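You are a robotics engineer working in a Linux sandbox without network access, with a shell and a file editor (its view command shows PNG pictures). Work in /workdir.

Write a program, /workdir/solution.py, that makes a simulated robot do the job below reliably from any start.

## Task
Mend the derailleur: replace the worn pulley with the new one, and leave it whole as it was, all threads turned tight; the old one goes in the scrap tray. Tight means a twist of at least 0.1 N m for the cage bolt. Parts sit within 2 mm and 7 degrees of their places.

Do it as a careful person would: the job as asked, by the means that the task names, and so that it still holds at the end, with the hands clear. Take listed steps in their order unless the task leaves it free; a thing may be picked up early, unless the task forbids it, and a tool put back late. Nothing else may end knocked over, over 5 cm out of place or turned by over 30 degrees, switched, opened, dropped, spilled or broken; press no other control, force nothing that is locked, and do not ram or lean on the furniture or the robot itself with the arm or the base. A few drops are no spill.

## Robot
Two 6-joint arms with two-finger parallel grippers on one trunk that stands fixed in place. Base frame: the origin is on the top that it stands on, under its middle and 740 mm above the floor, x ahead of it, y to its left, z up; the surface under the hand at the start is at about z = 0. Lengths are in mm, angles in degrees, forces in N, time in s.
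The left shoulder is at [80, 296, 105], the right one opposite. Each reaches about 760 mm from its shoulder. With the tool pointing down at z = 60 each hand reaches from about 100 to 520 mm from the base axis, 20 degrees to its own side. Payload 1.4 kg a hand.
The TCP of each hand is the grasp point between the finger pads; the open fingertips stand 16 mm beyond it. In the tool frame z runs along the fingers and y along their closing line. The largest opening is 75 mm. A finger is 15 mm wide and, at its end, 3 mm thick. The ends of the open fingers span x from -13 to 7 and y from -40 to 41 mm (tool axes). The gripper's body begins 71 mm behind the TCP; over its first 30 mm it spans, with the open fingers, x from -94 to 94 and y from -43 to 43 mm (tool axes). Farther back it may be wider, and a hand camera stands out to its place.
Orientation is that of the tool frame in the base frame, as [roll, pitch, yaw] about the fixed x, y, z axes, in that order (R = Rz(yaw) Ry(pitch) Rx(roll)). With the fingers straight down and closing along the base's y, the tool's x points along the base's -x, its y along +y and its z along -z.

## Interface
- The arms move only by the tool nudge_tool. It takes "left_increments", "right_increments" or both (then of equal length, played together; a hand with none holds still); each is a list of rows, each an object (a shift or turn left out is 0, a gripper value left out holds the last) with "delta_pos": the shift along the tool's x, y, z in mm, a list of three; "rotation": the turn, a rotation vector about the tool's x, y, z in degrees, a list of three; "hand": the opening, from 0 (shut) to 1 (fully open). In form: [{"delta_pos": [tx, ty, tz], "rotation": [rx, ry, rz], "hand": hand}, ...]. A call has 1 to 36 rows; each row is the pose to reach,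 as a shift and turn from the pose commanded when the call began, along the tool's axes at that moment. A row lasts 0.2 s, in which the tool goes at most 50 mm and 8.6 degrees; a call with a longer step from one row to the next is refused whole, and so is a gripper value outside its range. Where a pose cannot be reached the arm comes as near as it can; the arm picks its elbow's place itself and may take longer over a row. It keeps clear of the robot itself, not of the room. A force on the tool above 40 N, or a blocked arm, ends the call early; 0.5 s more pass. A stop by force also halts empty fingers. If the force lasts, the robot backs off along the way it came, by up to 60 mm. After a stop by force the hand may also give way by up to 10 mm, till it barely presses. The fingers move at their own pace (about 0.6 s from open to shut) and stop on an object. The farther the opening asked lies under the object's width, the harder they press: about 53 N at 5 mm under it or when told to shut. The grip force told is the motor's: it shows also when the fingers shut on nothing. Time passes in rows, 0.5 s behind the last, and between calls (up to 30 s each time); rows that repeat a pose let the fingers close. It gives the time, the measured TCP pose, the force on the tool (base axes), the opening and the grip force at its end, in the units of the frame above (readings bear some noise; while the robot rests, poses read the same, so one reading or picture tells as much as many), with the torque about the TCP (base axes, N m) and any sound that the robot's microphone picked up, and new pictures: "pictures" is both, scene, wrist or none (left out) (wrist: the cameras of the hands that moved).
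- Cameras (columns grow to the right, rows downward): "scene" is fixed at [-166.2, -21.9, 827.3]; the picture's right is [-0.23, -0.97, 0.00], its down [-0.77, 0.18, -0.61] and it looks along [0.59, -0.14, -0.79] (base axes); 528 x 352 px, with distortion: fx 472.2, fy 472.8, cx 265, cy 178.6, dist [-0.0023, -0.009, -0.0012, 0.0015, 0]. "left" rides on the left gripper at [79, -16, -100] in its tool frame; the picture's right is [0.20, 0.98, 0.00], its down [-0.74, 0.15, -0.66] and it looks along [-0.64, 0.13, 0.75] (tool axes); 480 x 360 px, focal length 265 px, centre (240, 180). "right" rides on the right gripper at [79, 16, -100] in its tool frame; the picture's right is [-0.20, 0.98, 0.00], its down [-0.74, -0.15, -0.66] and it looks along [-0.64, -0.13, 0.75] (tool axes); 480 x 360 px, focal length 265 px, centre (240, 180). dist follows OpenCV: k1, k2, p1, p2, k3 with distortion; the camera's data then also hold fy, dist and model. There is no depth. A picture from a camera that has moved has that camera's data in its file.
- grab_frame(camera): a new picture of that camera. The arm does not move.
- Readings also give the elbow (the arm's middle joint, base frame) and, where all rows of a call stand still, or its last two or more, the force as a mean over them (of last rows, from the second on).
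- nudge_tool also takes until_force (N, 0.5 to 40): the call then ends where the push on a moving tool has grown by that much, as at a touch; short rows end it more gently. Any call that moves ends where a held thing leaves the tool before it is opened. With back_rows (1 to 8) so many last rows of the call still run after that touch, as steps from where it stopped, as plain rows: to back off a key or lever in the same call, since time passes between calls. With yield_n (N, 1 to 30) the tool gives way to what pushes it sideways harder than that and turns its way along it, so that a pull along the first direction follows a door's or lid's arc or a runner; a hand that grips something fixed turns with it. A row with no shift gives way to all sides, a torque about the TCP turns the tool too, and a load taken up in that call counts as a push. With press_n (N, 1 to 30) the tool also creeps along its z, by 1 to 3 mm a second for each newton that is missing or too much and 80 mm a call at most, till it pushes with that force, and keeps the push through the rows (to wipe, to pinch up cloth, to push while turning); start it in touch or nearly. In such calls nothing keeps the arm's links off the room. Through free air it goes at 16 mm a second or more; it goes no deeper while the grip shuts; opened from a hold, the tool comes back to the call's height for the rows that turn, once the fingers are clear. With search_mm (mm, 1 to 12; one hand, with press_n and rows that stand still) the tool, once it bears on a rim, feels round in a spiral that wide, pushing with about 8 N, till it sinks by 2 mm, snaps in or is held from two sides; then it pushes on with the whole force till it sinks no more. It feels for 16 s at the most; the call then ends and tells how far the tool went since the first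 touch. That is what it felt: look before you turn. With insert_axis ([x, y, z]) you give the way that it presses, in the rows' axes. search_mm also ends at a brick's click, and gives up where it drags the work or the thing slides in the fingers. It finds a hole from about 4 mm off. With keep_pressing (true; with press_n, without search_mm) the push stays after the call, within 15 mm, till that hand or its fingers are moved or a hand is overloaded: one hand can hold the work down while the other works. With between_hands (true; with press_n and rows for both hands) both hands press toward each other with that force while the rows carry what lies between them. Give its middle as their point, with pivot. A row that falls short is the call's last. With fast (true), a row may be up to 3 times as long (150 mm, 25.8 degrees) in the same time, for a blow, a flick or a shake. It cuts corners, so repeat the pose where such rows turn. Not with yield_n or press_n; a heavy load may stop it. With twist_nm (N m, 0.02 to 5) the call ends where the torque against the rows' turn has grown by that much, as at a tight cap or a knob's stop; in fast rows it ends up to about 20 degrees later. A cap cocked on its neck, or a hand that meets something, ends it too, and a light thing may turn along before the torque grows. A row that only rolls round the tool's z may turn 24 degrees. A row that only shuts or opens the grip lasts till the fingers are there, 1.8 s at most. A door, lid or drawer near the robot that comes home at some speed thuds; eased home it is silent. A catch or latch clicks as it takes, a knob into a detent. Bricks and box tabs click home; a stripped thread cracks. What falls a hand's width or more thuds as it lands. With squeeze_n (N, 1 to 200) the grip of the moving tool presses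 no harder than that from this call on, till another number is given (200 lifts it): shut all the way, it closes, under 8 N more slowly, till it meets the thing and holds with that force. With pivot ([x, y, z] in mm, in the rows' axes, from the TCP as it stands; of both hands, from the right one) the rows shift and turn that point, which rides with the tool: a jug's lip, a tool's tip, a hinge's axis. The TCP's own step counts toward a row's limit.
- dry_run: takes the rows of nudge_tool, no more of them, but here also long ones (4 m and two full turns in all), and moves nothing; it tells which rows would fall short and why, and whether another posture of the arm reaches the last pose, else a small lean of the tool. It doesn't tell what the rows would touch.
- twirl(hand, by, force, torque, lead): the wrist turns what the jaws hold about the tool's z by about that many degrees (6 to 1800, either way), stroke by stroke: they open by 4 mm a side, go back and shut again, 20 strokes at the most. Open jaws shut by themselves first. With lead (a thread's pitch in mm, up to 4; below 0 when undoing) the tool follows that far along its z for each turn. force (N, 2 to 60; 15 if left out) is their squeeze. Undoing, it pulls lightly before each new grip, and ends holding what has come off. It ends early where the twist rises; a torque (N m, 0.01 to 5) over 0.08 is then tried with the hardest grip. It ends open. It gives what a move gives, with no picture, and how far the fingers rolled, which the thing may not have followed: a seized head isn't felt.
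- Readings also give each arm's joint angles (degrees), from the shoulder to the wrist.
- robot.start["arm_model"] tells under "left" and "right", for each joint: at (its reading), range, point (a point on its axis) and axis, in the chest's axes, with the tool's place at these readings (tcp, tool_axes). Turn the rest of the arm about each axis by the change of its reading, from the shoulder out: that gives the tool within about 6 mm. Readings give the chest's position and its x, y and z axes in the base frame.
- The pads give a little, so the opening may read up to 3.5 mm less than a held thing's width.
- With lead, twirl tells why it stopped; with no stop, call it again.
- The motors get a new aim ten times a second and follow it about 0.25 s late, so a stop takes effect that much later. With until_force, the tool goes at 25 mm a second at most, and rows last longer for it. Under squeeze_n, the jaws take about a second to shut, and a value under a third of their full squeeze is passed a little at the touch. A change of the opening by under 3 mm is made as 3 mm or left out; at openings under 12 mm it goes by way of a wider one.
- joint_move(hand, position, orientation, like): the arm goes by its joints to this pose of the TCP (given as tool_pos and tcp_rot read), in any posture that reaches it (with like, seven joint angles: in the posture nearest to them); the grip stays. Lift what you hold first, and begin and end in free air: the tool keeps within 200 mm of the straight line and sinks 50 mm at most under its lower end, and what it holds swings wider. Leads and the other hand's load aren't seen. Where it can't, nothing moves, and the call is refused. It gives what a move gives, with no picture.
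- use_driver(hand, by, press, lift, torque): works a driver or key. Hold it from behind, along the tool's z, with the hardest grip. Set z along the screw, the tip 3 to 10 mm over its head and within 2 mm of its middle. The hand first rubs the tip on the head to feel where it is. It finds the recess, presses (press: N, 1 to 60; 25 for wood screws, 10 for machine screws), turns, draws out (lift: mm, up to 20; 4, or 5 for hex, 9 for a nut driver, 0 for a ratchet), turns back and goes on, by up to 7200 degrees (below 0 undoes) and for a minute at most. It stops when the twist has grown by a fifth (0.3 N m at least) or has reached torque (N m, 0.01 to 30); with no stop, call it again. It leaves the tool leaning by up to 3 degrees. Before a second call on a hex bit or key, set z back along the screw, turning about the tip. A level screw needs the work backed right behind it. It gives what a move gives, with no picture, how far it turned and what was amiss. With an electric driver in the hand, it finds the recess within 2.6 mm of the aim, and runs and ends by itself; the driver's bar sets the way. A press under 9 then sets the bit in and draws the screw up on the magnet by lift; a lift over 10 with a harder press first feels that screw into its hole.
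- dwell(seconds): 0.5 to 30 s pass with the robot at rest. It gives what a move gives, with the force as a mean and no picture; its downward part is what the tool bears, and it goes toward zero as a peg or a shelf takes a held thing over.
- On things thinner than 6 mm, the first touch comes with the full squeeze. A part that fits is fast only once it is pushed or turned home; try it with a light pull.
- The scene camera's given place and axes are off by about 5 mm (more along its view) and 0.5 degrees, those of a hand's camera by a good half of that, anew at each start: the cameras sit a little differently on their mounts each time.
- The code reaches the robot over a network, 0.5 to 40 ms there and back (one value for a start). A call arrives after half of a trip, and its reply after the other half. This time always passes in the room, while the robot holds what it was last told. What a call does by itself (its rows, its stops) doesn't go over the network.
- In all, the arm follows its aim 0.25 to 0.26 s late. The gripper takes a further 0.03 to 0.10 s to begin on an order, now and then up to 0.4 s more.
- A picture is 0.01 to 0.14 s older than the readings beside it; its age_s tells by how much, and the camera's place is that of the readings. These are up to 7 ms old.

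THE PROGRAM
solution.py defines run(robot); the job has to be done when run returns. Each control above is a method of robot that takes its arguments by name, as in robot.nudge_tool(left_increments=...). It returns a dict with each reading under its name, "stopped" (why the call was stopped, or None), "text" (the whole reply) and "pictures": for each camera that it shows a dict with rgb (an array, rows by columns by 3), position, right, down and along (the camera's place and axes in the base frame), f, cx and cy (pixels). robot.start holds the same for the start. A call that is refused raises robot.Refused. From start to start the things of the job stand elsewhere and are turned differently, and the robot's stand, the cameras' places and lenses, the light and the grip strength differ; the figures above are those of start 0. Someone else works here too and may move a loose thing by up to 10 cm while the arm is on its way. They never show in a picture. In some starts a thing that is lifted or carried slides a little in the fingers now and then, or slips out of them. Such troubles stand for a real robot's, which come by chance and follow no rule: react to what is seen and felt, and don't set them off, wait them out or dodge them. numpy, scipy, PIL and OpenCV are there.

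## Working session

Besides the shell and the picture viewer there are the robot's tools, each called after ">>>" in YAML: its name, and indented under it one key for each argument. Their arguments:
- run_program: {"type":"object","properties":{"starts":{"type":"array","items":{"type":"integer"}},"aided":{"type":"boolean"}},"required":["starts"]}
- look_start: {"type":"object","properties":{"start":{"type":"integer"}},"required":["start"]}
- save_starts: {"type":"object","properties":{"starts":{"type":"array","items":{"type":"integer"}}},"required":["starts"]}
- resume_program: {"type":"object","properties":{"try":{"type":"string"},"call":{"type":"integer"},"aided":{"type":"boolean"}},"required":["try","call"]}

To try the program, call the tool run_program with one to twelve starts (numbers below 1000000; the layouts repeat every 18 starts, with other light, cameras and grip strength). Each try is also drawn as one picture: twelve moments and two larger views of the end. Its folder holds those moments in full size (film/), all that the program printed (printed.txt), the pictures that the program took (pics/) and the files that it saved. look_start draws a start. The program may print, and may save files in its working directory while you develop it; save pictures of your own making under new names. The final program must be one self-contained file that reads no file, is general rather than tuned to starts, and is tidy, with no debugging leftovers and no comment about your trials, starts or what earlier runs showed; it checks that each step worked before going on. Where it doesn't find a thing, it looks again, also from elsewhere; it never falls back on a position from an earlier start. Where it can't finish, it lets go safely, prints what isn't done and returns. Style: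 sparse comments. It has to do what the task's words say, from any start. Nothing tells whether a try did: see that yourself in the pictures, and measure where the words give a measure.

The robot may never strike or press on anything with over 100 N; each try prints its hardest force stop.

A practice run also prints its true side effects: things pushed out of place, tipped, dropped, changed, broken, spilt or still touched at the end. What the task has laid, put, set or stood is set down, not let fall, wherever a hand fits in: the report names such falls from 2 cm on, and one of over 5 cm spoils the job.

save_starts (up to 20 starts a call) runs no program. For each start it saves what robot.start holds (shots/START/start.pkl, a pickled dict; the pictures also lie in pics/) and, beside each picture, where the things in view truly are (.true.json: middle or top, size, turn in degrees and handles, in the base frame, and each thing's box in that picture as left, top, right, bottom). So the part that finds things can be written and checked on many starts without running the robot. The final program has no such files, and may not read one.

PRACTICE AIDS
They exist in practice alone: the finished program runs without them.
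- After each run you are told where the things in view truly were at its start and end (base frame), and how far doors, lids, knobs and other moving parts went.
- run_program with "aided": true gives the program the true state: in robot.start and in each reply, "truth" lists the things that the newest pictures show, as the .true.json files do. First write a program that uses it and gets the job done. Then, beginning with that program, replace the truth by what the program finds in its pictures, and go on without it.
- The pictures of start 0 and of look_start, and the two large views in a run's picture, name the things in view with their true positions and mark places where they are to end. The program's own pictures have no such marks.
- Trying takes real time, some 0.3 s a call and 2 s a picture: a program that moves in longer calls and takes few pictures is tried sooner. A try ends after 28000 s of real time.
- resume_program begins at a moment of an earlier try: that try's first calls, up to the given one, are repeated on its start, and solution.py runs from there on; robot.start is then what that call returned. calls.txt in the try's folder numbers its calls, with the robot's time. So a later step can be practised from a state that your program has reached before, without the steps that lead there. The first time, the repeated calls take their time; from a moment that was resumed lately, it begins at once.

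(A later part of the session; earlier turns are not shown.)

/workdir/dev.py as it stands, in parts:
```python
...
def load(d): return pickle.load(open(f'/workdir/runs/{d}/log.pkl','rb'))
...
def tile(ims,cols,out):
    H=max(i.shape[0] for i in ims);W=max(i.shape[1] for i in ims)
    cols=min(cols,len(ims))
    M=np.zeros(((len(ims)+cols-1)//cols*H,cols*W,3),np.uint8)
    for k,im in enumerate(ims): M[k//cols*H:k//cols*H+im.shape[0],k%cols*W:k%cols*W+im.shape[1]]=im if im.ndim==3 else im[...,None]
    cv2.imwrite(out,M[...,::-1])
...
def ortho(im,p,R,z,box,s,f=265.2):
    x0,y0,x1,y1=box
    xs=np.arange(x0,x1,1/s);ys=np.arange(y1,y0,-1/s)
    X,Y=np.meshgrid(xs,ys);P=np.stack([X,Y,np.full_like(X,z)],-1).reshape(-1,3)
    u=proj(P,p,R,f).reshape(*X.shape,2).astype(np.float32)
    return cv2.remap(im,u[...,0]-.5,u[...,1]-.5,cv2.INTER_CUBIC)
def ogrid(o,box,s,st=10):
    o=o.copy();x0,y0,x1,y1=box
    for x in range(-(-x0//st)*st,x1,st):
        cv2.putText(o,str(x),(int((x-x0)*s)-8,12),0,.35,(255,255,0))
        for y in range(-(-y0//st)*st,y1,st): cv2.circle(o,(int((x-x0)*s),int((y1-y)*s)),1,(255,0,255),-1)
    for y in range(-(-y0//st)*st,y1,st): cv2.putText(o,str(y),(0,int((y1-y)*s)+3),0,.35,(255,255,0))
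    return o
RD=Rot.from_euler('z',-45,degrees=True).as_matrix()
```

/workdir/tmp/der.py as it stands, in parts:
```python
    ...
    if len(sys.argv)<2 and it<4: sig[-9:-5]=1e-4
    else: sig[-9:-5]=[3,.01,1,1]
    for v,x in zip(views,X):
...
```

View /workdir/tmp/m.png

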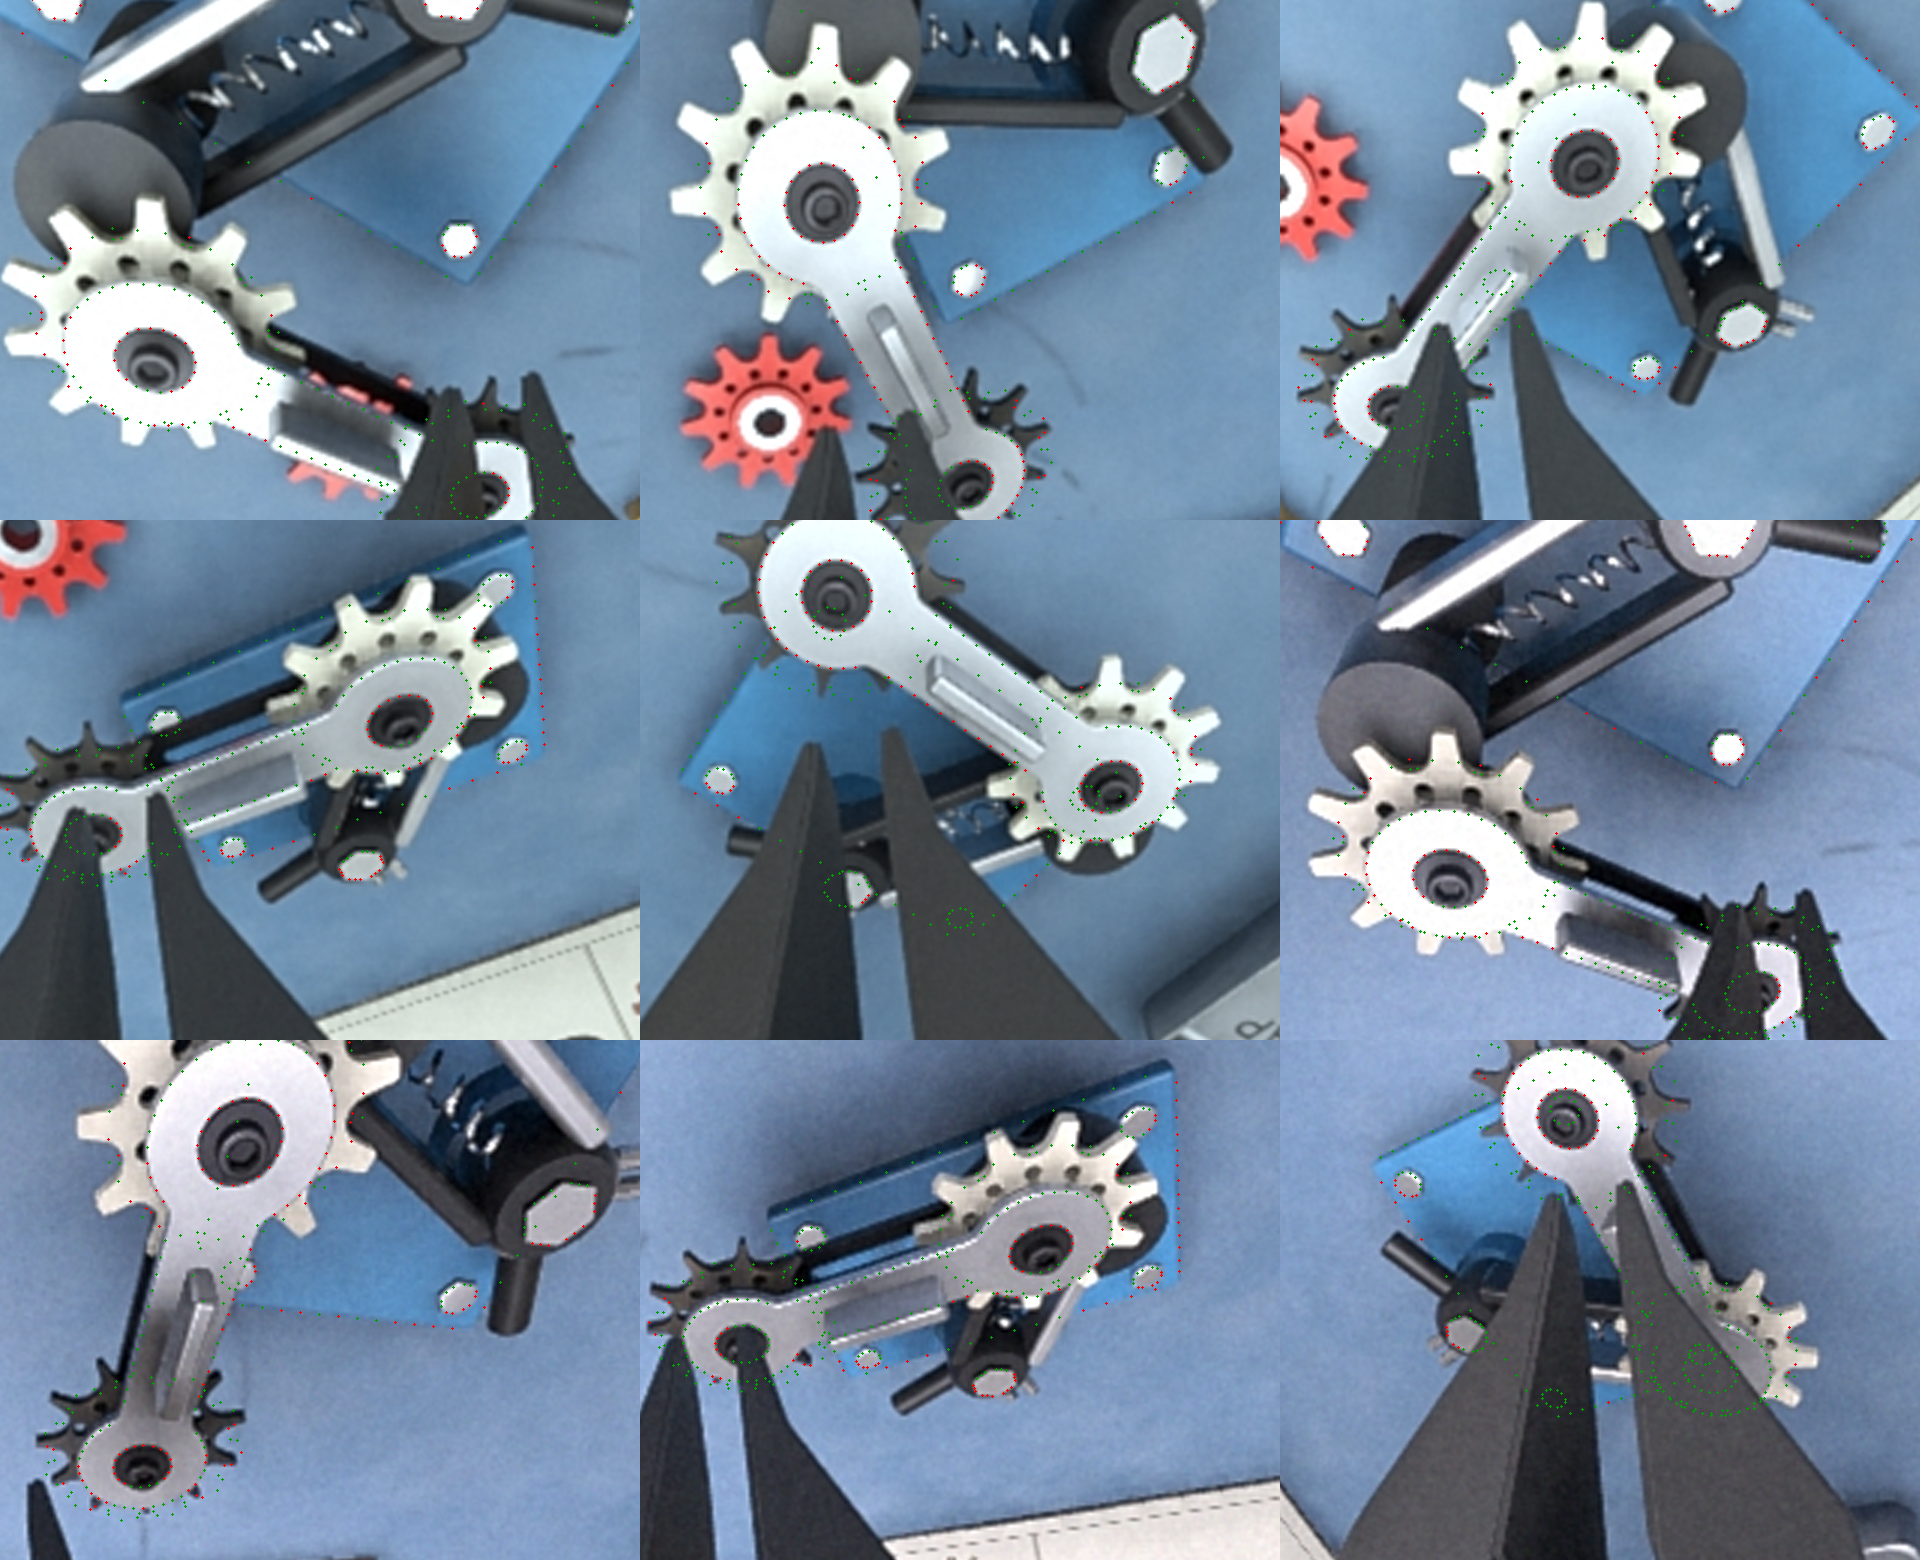

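```bash
cd /workdir; cat > tmp/o2.py <<'EOF'
import sys; sys.path.insert(0,'/workdir')
from dev import *
G,X,VV=pickle.load(open('tmp/der.pkl','rb'))
ims=[r['pictures']['right']['rgb'] for st in (1,3) for r in [r for r in load(f'004_start{st}') if 'right' in r['pictures']][8:]]
out=[]
def med(z,box,s,q=50):
    a=np.array([ortho(im,*v['cam'],z,box,s) for im,v in zip(ims,VV)])
    return ogrid(np.percentile(a,q,axis=0).astype(np.uint8),box,s,5)
out=[med(68.5,(-30,-30,30,30),10,70),med(68.5,(42,-30,102,30),10),med(81,(-15,-15,15,15),20,60),med(87,(16,-20,56,20),15,70),med(58,(-45,-20,15,40),10),med(45,(-12,50,48,110),10)]
tile(out,3,'tmp/m.png')
EOF
python3 tmp/o2.py
cat > tmp/kin.py <<'EOF'
import sys; sys.path.insert(0,'/workdir')
from dev import *
from scipy.optimize import least_squares
G,X,VV=pickle.load(open('tmp/der.pkl','rb'));thF,MF=pickle.load(open('tmp/fing.pkl','rb'))
Rc=np.array([[-0.2021,0.9794,0],[-0.7383,-0.1524,-0.657],[-0.6434,-0.1328,0.7539]]).T
u,s,v=np.linalg.svd(Rc);Rc=u@v
pc=np.array([79,16,-100.])
for st in (1,3):
    m=pickle.load(open(f'shots/{st}/start.pkl','rb'))['arm_model']['right']
    V=[v for v in VV if v['st']==st]
    def frames(q):
        P=np.array(m['point'])+[0,0,105];A=np.array(m['axis']);R=np.eye(3);t=np.zeros(3);o=[]
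        for i in (0,1,3,4,5,6):
            a=R@A[i]/np.linalg.norm(A[i]);c=R@P[i]+t;o.append((c,a))
            r=Rot.from_rotvec(a*np.radians(q[i]-m['at'][i])).as_matrix();R=r@R;t=c+r@(t-c)
        return o
    D=[]
    for v in V:
        r=v['r'];p=np.array(r['right_tool_pos']);R=Rot.from_euler('xyz',r['right_tcp_rot'],degrees=True).as_matrix()
        cp,cR=v['cam'];cp=RD@cp+v['O'];cR=RD@cR
        Rt=cR@Rc.T;pt=cp-Rt@(pc+MF[st,:3]);tip=[0,0,16]
        e=np.r_[pt+Rt@tip-p-R@tip,Rot.from_matrix(Rt@R.T).as_rotvec(degrees=True)]
        J=np.array([np.r_[np.cross(a,p+R@tip-c)*np.pi/180,a] for c,a in frames(r['right_joint angles'])]).T
        D.append((e,J,R));print(st,e,np.array(r['right_joint angles']),'dq',np.linalg.solve(J,e))
    Wt=np.array([1,1,1,2.5,2.5,2.5])
    def A(J,R,k):
        Z=np.zeros((3,3));I=np.eye(3)
        return np.hstack([[J],[J,np.vstack([I,Z])],[J,np.vstack([I,Z]),np.vstack([R,Z]),np.vstack([Z,R])],[np.eye(6),np.vstack([R,Z]),np.vstack([Z,R])]][k])
    for k in range(4):
        M=np.vstack([A(J,R,k)*Wt[:,None] for e,J,R in D]);b=np.concatenate([e*Wt for e,J,R in D])
        x=np.linalg.solve(M.T@M+.01*np.eye(M.shape[1]),M.T@b);print(k,x,'rms',((M@x-b).reshape(-1,6)/Wt).std(0))
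EOF
python3 tmp/kin.py
```

```text
1 [-2.51  1.35  0.02 -0.85  0.21  2.38] [  9.8   5.2   0.  101.2  62.9  94.8  98.8] dq [ 0.47  0.05 -0.22  0.34  0.43 -2.03]
1 [-2.35  0.97  0.26 -0.65  0.19  2.33] [ 12.9   8.2   0.   95.2  71.5  98.7 101.8] dq [ 0.42 -0.08 -0.04  0.15  0.42 -1.98]
1 [-2.56  2.04  0.26 -0.64  0.16  2.55] [  8.4   0.6   0.  104.8  66.   94.6  98. ] dq [ 0.57 -0.02 -0.15  0.25  0.3  -2.05]
1 [-1.65 -0.07  0.81 -0.27  0.1   2.3 ] [ 9.5  3.8  0.  99.7 74.8 93.9 69.8] dq [ 0.28 -0.   -0.21  0.21  0.19 -2.03]
1 [-2.58  1.02  0.08 -0.75 -0.13  2.47] [  1.9  -1.6   0.  107.1  62.6  83.3  63.5] dq [ 0.56 -0.03 -0.17  0.34  0.35 -2.04]
1 [-1.86 -0.68  0.03 -0.16 -0.32  2.26] [ 3.2 10.1  0.  95.5 71.9 82.8 63.7] dq [ 0.08 -0.1   0.05  0.02  0.08 -2.21]
1 [-1.72 -0.89  0.68 -0.68  0.06  2.27] [  5.7   1.4   0.  101.5  67.8  88.9  36.4] dq [ 0.33  0.01 -0.25  0.41  0.35 -2.02]
1 [-1.49 -0.3   1.15 -0.28  0.5   2.29] [ 7.3  8.5  0.  93.7 73.  97.6 36.6] dq [ 0.25  0.14 -0.39  0.51  0.05 -2.07]
1 [-1.38 -1.15  0.11 -0.49 -0.16  2.46] [10.2 14.5  0.  87.1 74.4 85.4 40.5] dq [ 0.27  0.05 -0.18  0.24  0.36 -2.23]
1 [-0.48 -0.6   0.11 -0.41 -0.13  2.45] [10.1 13.   0.  88.3 76.3 85.3 10.4] dq [ 0.4   0.08 -0.17  0.21  0.34 -2.07]
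1 [-0.7  -0.71  0.57 -0.7   0.4   2.26] [18.7 11.   0.  93.  68.5 97.7 17.9] dq [ 0.34  0.23 -0.36  0.46  0.28 -1.99]
1 [-0.51 -1.06  0.37 -0.85  0.02  2.38] [19.1  2.7  0.  98.3 69.2 94.  18.6] dq [ 0.42  0.09 -0.18  0.24  0.45 -2.07]
1 [ 0.09  0.16  0.62 -0.73 -0.01  2.56] [  6.    5.6   0.   96.5  68.5  85.8 -23.3] dq [ 0.54  0.1  -0.25  0.37  0.38 -2.11]
1 [ 0.15 -0.96  0.38 -0.79 -0.18  2.38] [  7.2   3.6   0.   98.8  67.5  84.1 -21.5] dq [ 0.38  0.01 -0.11  0.24  0.44 -2.13]
1 [ 0.44 -0.82  0.68 -0.52 -0.06  2.37] [ 13.1   5.5   0.   95.3  73.8  89.7 -16.7] dq [ 0.35  0.02 -0.15  0.2   0.33 -2.06]
1 [ 0.33  0.7   0.77 -0.93 -0.19  2.53] [ 12.9  -2.8   0.  103.8  67.9  86.6 -46. ] dq [ 0.73 -0.03 -0.07  0.25  0.58 -1.96]
1 [ 1.   -0.06  0.54 -0.59 -0.2   2.48] [ 13.2  13.6   0.   86.4  76.1  85.5 -46.2] dq [ 0.42  0.03 -0.13  0.19  0.48 -2.1 ]
1 [ 1.13  0.11  0.49 -0.31 -0.12  2.45] [ 18.9   3.3   0.  103.   70.7  94.  -41.6] dq [ 0.35 -0.2   0.16 -0.12  0.22 -2.12]
1 [ 2.15  1.17  0.38 -0.35  0.26  2.32] [ 19.9  17.    0.   85.5  78.5  93.7 -69.6] dq [ 0.31  0.39 -0.51  0.36  0.28 -2.01]
1 [ 1.08  2.13  0.42 -0.7  -0.03  2.56] [ 14.6  11.4   0.   90.3  73.1  87.6 -75.2] dq [ 0.65  0.17 -0.22  0.27  0.51 -1.97]
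1 [ 1.5   0.37  0.65 -0.85 -0.01  2.36] [ 17.6   4.5   0.   97.2  69.8  87.6 -71.9] dq [ 0.37  0.3  -0.39  0.42  0.51 -2.09]
1 [ 1.1   1.61  0.56 -0.81  0.26  2.12] [ 20.2  -0.9   0.  109.5  61.8  97.8 -95.7] dq [ 0.39  0.21 -0.23  0.3   0.37 -1.83]
1 [ 0.97  3.01  0.59 -0.89  0.04  2.5 ] [ 16.4   5.8   0.  100.4  63.7  89.7 -98.3] dq [ 0.66  0.26 -0.34  0.38  0.51 -1.95]
1 [ 0.86  2.77  0.31 -0.74  0.14  2.54] [ 16.2   4.3   0.  101.4  67.1  92.7 -99.2] dq [ 0.61  0.14 -0.13  0.24  0.43 -2.  ]
0 [ 0.4   0.08 -0.19  0.27  0.32 -2.08] rms [0.33 0.57 0.3  0.13 0.1  0.12]
1 [ 0.05  0.13 -0.17  0.19  0.29 -2.42 -0.63  1.83  0.34] rms [0.3  0.57 0.3  0.13 0.1  0.12]
2 [ 0.09 -0.04 -0.24  0.41  0.31 -1.47  0.19  1.82 -2.43 -0.17 -0.73 -1.62 -0.04  0.06 -0.9 ] rms [0.24 0.55 0.32 0.11 0.1  0.12]
3 [-0.47  1.24 -0.88 -0.34  0.04 -0.06 -0.1  -1.95 -1.35 -0.04  0.07 -2.49] rms [0.27 0.56 0.22 0.11 0.11 0.11]
3 [-1.89 -0.99  1.48 -1.98 -1.07  2.01] [ -3.1   4.2   0.  102.3  62.1  92.   86.2] dq [ 0.71 -1.27  0.98 -0.94  1.63 -1.65]
3 [-1.18 -0.67  1.9  -1.91 -1.05  2.  ] [ 0.1  5.8  0.  97.4 69.7 97.5 89.1] dq [ 0.88 -1.18  0.85 -0.9   1.76 -1.36]
3 [-1.79 -0.68  1.56 -1.94 -1.2   2.19] [ -5.6  -0.4   0.  105.6  65.2  92.6  84.1] dq [ 0.79 -1.45  1.04 -1.05  1.55 -1.68]
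3 [-0.91 -1.99  0.87 -1.65 -1.42  2.19] [ -4.    2.9   0.  101.   73.4  93.6  56. ] dq [ 0.71 -1.49  1.15 -1.28  1.48 -1.55]
3 [-2.03 -2.12  0.02 -1.88 -1.59  2.21] [-12.2   0.3   0.  105.4  64.4  80.7  49.4] dq [ 0.41 -1.58  1.3  -1.35  1.17 -2.05]
3 [-1.31 -3.01 -0.78 -1.57 -1.62  2.26] [-8.9 11.3  0.  94.  73.7 82.2 51.2] dq [ 0.32 -1.38  1.36 -1.56  1.27 -1.98]
3 [-0.98 -2.92  0.95 -1.94 -1.54  2.08] [ -8.    2.    0.  100.7  68.4  86.8  22.7] dq [ 0.57 -1.63  1.28 -1.35  1.45 -1.75]
3 [-0.39 -1.95  1.46 -1.65 -1.35  2.18] [-5.4  8.   0.  94.4 71.2 96.2 23.7] dq [ 0.66 -1.59  1.45 -1.53  1.33 -1.68]
3 [-0.46 -2.46 -0.37 -1.75 -1.91  2.33] [-2.  13.5  0.  88.5 74.9 84.6 28.5] dq [ 0.68 -1.65  1.68 -1.84  1.59 -1.74]
3 [ 0.74 -0.92 -0.28 -1.53 -2.    2.4 ] [-2.3 11.9  0.  89.7 76.9 84.7 -2.1] dq [ 0.94 -1.69  1.73 -1.96  1.41 -1.51]
3 [ 0.61 -0.85  1.89 -1.61 -1.87  2.14] [ 6.4  7.1  0.  97.7 66.2 95.5  5.4] dq [ 1.   -1.7   1.57 -1.68  1.61 -1.41]
3 [ 0.36  0.    1.55 -1.75 -1.96  2.24] [  5.7  -1.1   0.  102.2  68.4  91.6   5.4] dq [ 1.37 -1.68  1.33 -1.46  1.75 -1.21]
3 [ 0.55 -1.1   1.47 -1.57 -1.8   2.33] [ -6.6   6.    0.   96.   70.   83.9 -35.8] dq [ 0.69 -1.8   1.69 -1.67  1.11 -1.82]
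3 [ 0.45 -2.01  1.09 -1.69 -1.96  2.13] [ -5.9   4.    0.   98.1  69.1  82.1 -34.7] dq [ 0.6  -1.88  1.79 -1.79  1.22 -1.76]
3 [ 0.96 -1.35  1.23 -1.46 -2.05  2.23] [  0.    4.1   0.   96.6  74.   88.4 -29.8] dq [ 0.81 -1.93  1.78 -1.86  1.32 -1.56]
3 [ 0.68  0.04  2.04 -1.48 -2.16  2.31] [ -2.   -3.6   0.  104.2  69.8  83.8 -61. ] dq [ 0.9  -2.12  1.81 -1.72  1.15 -1.64]
3 [ 1.39 -0.26  1.82 -1.21 -2.04  2.33] [  1.5  12.4   0.   87.5  77.3  84.7 -58.3] dq [ 0.76 -1.86  1.88 -1.88  1.19 -1.64]
3 [ 1.5   0.11  1.89 -1.14 -1.91  2.39] [  5.1   0.    0.  106.2  69.9  92.9 -55.3] dq [ 0.96 -1.85  1.61 -1.63  1.21 -1.52]
3 [ 1.6   1.95  2.33 -0.94 -1.8   2.43] [  8.6  13.1   0.   90.8  76.5  93.5 -81. ] dq [ 1.   -1.73  1.82 -1.81  1.21 -1.43]
3 [ 1.24  1.92  2.16 -1.21 -1.87  2.5 ] [  2.5   9.2   0.   93.1  73.1  86.7 -87.2] dq [ 0.98 -1.8   1.91 -1.83  1.16 -1.63]
3 [ 1.15  0.69  2.8  -1.31 -1.93  2.38] [  4.4   1.7   0.  100.1  70.5  85.8 -85.1] dq [ 0.87 -1.74  1.55 -1.51  1.24 -1.7 ]
3 [-0.04  1.85  3.54 -1.02 -1.34  2.02] [   6.    -5.     0.   113.3   60.2   95.1 -109.6] dq [ 0.77 -1.61  1.24 -0.99  0.88 -1.46]
3 [-0.07  2.09  3.54 -1.29 -1.75  2.31] [   3.5    3.6    0.   102.7   64.4   87.8 -110.8] dq [ 0.88 -1.86  1.74 -1.48  1.15 -1.64]
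3 [ 0.06  2.76  3.07 -0.97 -1.56  2.52] [   3.     1.4    0.   104.    66.8   90.9 -112.2] dq [ 0.83 -1.82  1.65 -1.37  0.81 -1.81]
0 [ 0.77 -1.65  1.51 -1.55  1.29 -1.65] rms [0.57 1.23 0.62 0.22 0.22 0.12]
1 [ 0.67  0.05  0.74 -2.49  1.27 -1.73 -7.94  0.66  4.74] rms [0.57 0.77 0.41 0.22 0.21 0.12]
2 [ 0.35 -0.37  0.18 -1.37  1.22 -0.53 -5.41  1.99 -2.25 -0.96 -0.75 -2.51  0.15 -0.25 -1.56] rms [0.19 0.53 0.27 0.14 0.09 0.11]
3 [-0.22  0.1  -2.24 -1.26 -1.51  0.68 -1.22 -1.62 -3.78  0.25 -0.31 -1.61] rms [0.39 0.59 1.01 0.11 0.11 0.13]
```

View /workdir/tmp/m.png

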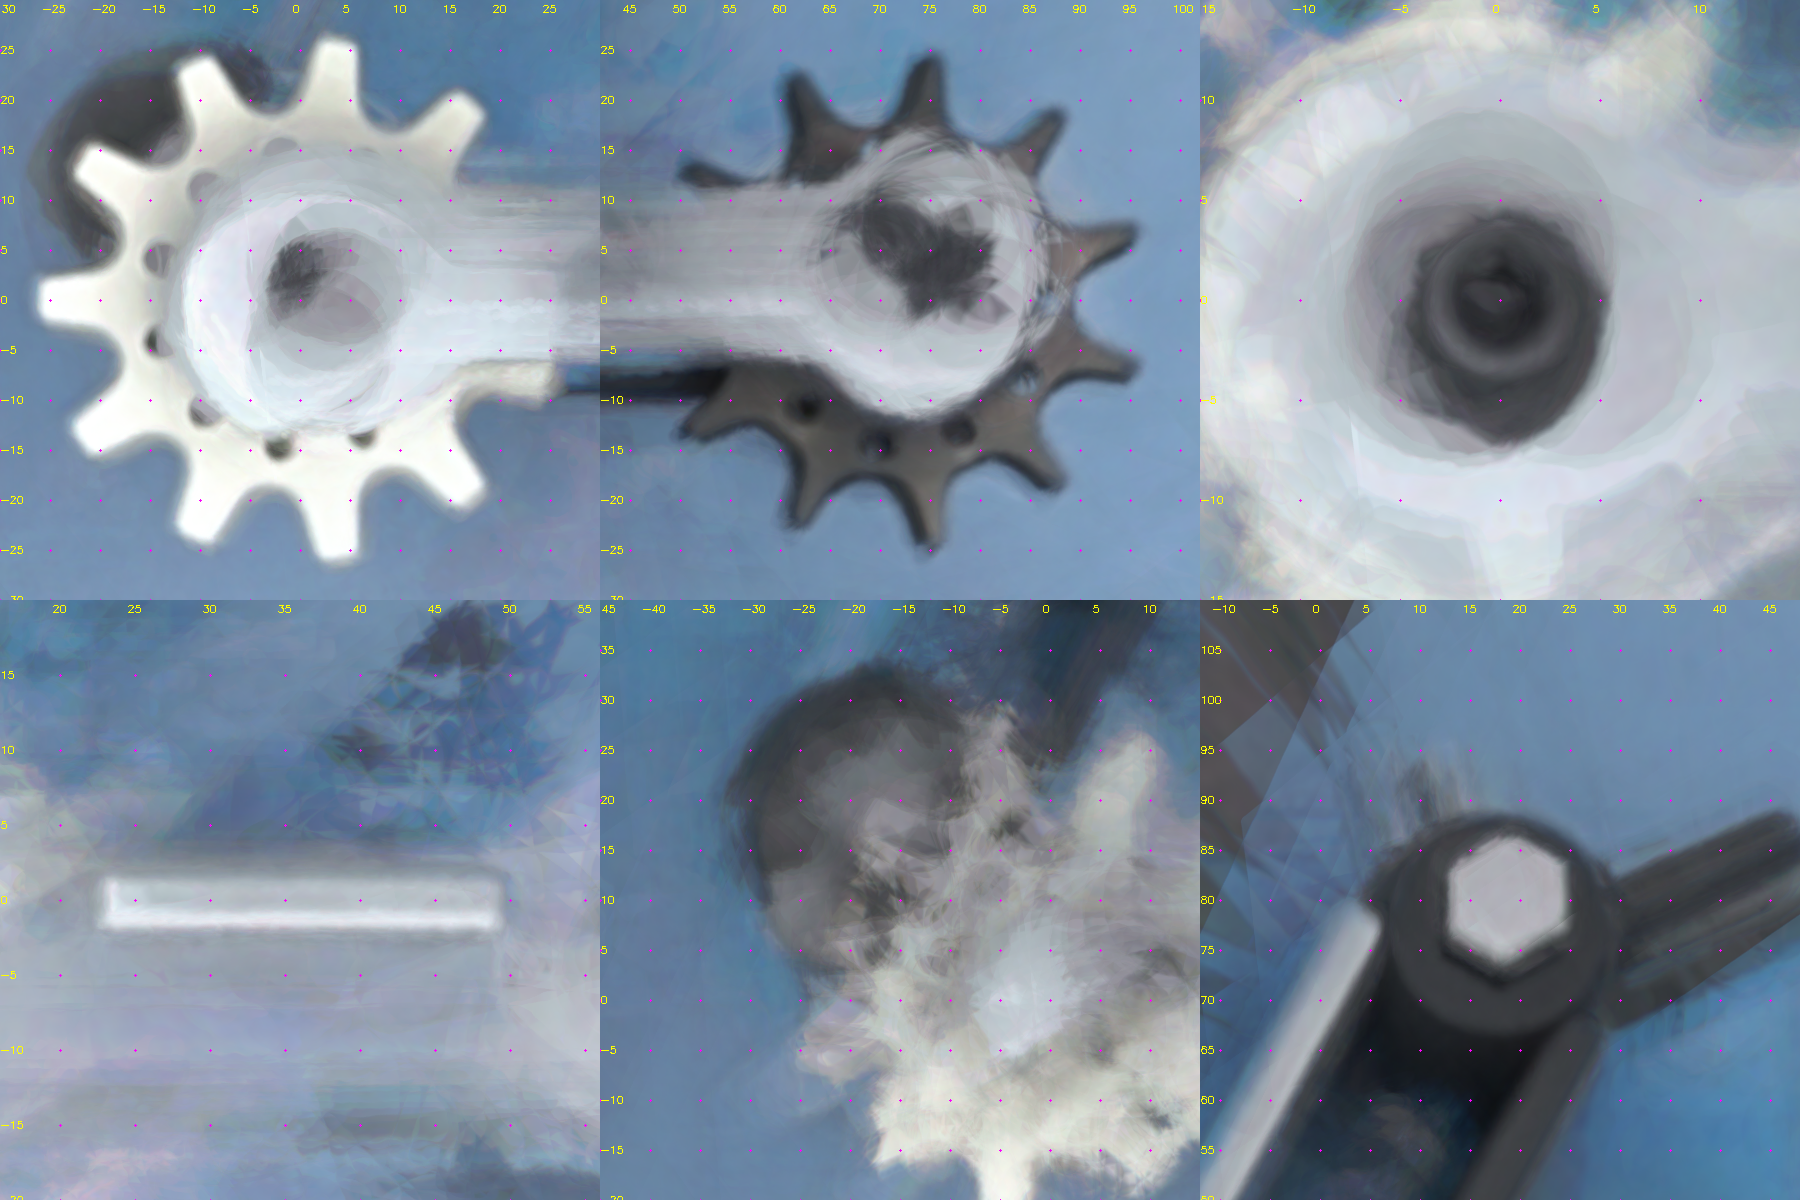

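```bash
cd /workdir; python3 - <<'EOF'
import pickle
G,X,V=pickle.load(open('tmp/der.pkl','rb'))
G.update(rt=26.,wt=1.7,wr=3.0,rr=20.,ph=16.36,ph2=16.36,rt2=24.7,wt2=.6,wr2=2.,zw=68.,zg=68.5,f=265.2,k1=0,cx=240.,cy=180.)
pickle.dump((G,X,V),open('tmp/der.pkl','wb'))
EOF
sed -i 's/else: sig\[-9:-5\]=\[3,.01,1,1\]/else: sig[-9:-5]=[1e-3,1e-6,1e-3,1e-3]; sig[names.index("rr")]=1e-3/' tmp/der.py; python3 tmp/der.py 1; python3 tmp/kin.py | grep rms
```

```text
0 6066 0.1181936590487787
1 6020 0.10538324714335232
2 5977 0.10069707486129273
3 5979 0.10112647100238499
rp=14.681(0.02), hw=7.768(0.02), rf=6.671(0.01), zf=76.584(0.03), zg=68.674(0.04), rt=26.097(0.02), wt=1.819(0.02), rr=20.000(0.00), wr=2.757(0.03), rh=15.600(3.00), hr=1.500(3.00), ph=16.407(0.02), phh=0.000(3.00), kx=18.026(0.04), ky=77.997(0.05), kz=47.357(0.09), kr=6.380(0.03), ka=30.118(0.54), sx0=-38.020(0.05), sx1=59.735(0.06), sy0=28.320(0.05), sy1=91.214(0.09), sz=10.223(0.11), sr=4.383(0.03), sa=30.256(0.84), bx0=-49.036(0.06), bx1=71.190(0.08), by0=16.928(0.07), by1=102.234(0.11), bz=6.633(0.13), px=-17.000(3.00), py=14.000(3.00), pz=60.000(3.00), prr=14.000(3.00), kr2=10.000(3.00), kz2=48.000(3.00), f=265.200(0.00), k1=-0.000(0.00), cx=240.000(0.00), cy=180.000(0.00), zw=68.473(0.04), wt2=0.733(0.03), rt2=24.680(0.03), wr2=1.542(0.04), ph2=16.405(0.03)
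base 549 -0.01 0.15
flange 1351 0.0 0.08
knuckle 311 -0.0 0.09
plate 1057 -0.01 0.15
screw 524 -0.0 0.12
teeth 1130 -0.0 0.09
waist 280 -0.01 0.15
worn 777 0.01 0.09
0 [ 0.38  0.02 -0.14  0.25  0.31 -2.08] rms [0.36 0.56 0.26 0.16 0.09 0.11]
1 [-0.02 -0.05 -0.37  0.55  0.27 -2.47 -0.14  2.22 -1.37] rms [0.3  0.55 0.27 0.16 0.09 0.11]
2 [ 0.07 -0.1  -0.26  0.42  0.3  -1.38  0.1   1.86 -2.73  0.09 -0.86 -1.63 -0.04  0.14 -0.99] rms [0.23 0.53 0.29 0.09 0.08 0.11]
3 [-0.49  1.18 -0.87 -0.31 -0.02 -0.05  0.17 -2.   -1.4  -0.04  0.15 -2.45] rms [0.27 0.53 0.18 0.09 0.08 0.1 ]
0 [ 0.74 -1.71  1.58 -1.58  1.28 -1.66] rms [0.48 1.08 0.57 0.16 0.18 0.1 ]
1 [ 0.66 -0.15  0.72 -2.3   1.26 -1.72 -7.3   0.5   3.7 ] rms [0.48 0.65 0.32 0.16 0.18 0.1 ]
2 [ 0.41 -0.46  0.33 -1.49  1.19 -0.54 -5.37  1.51 -2.04 -0.69 -0.77 -2.52  0.16 -0.15 -1.46] rms [0.2  0.52 0.22 0.12 0.07 0.09]
3 [-0.26  0.01 -2.2  -1.24 -1.58  0.83 -0.94 -1.65 -3.78  0.27 -0.22 -1.44] rms [0.38 0.59 1.02 0.09 0.1  0.11]
```

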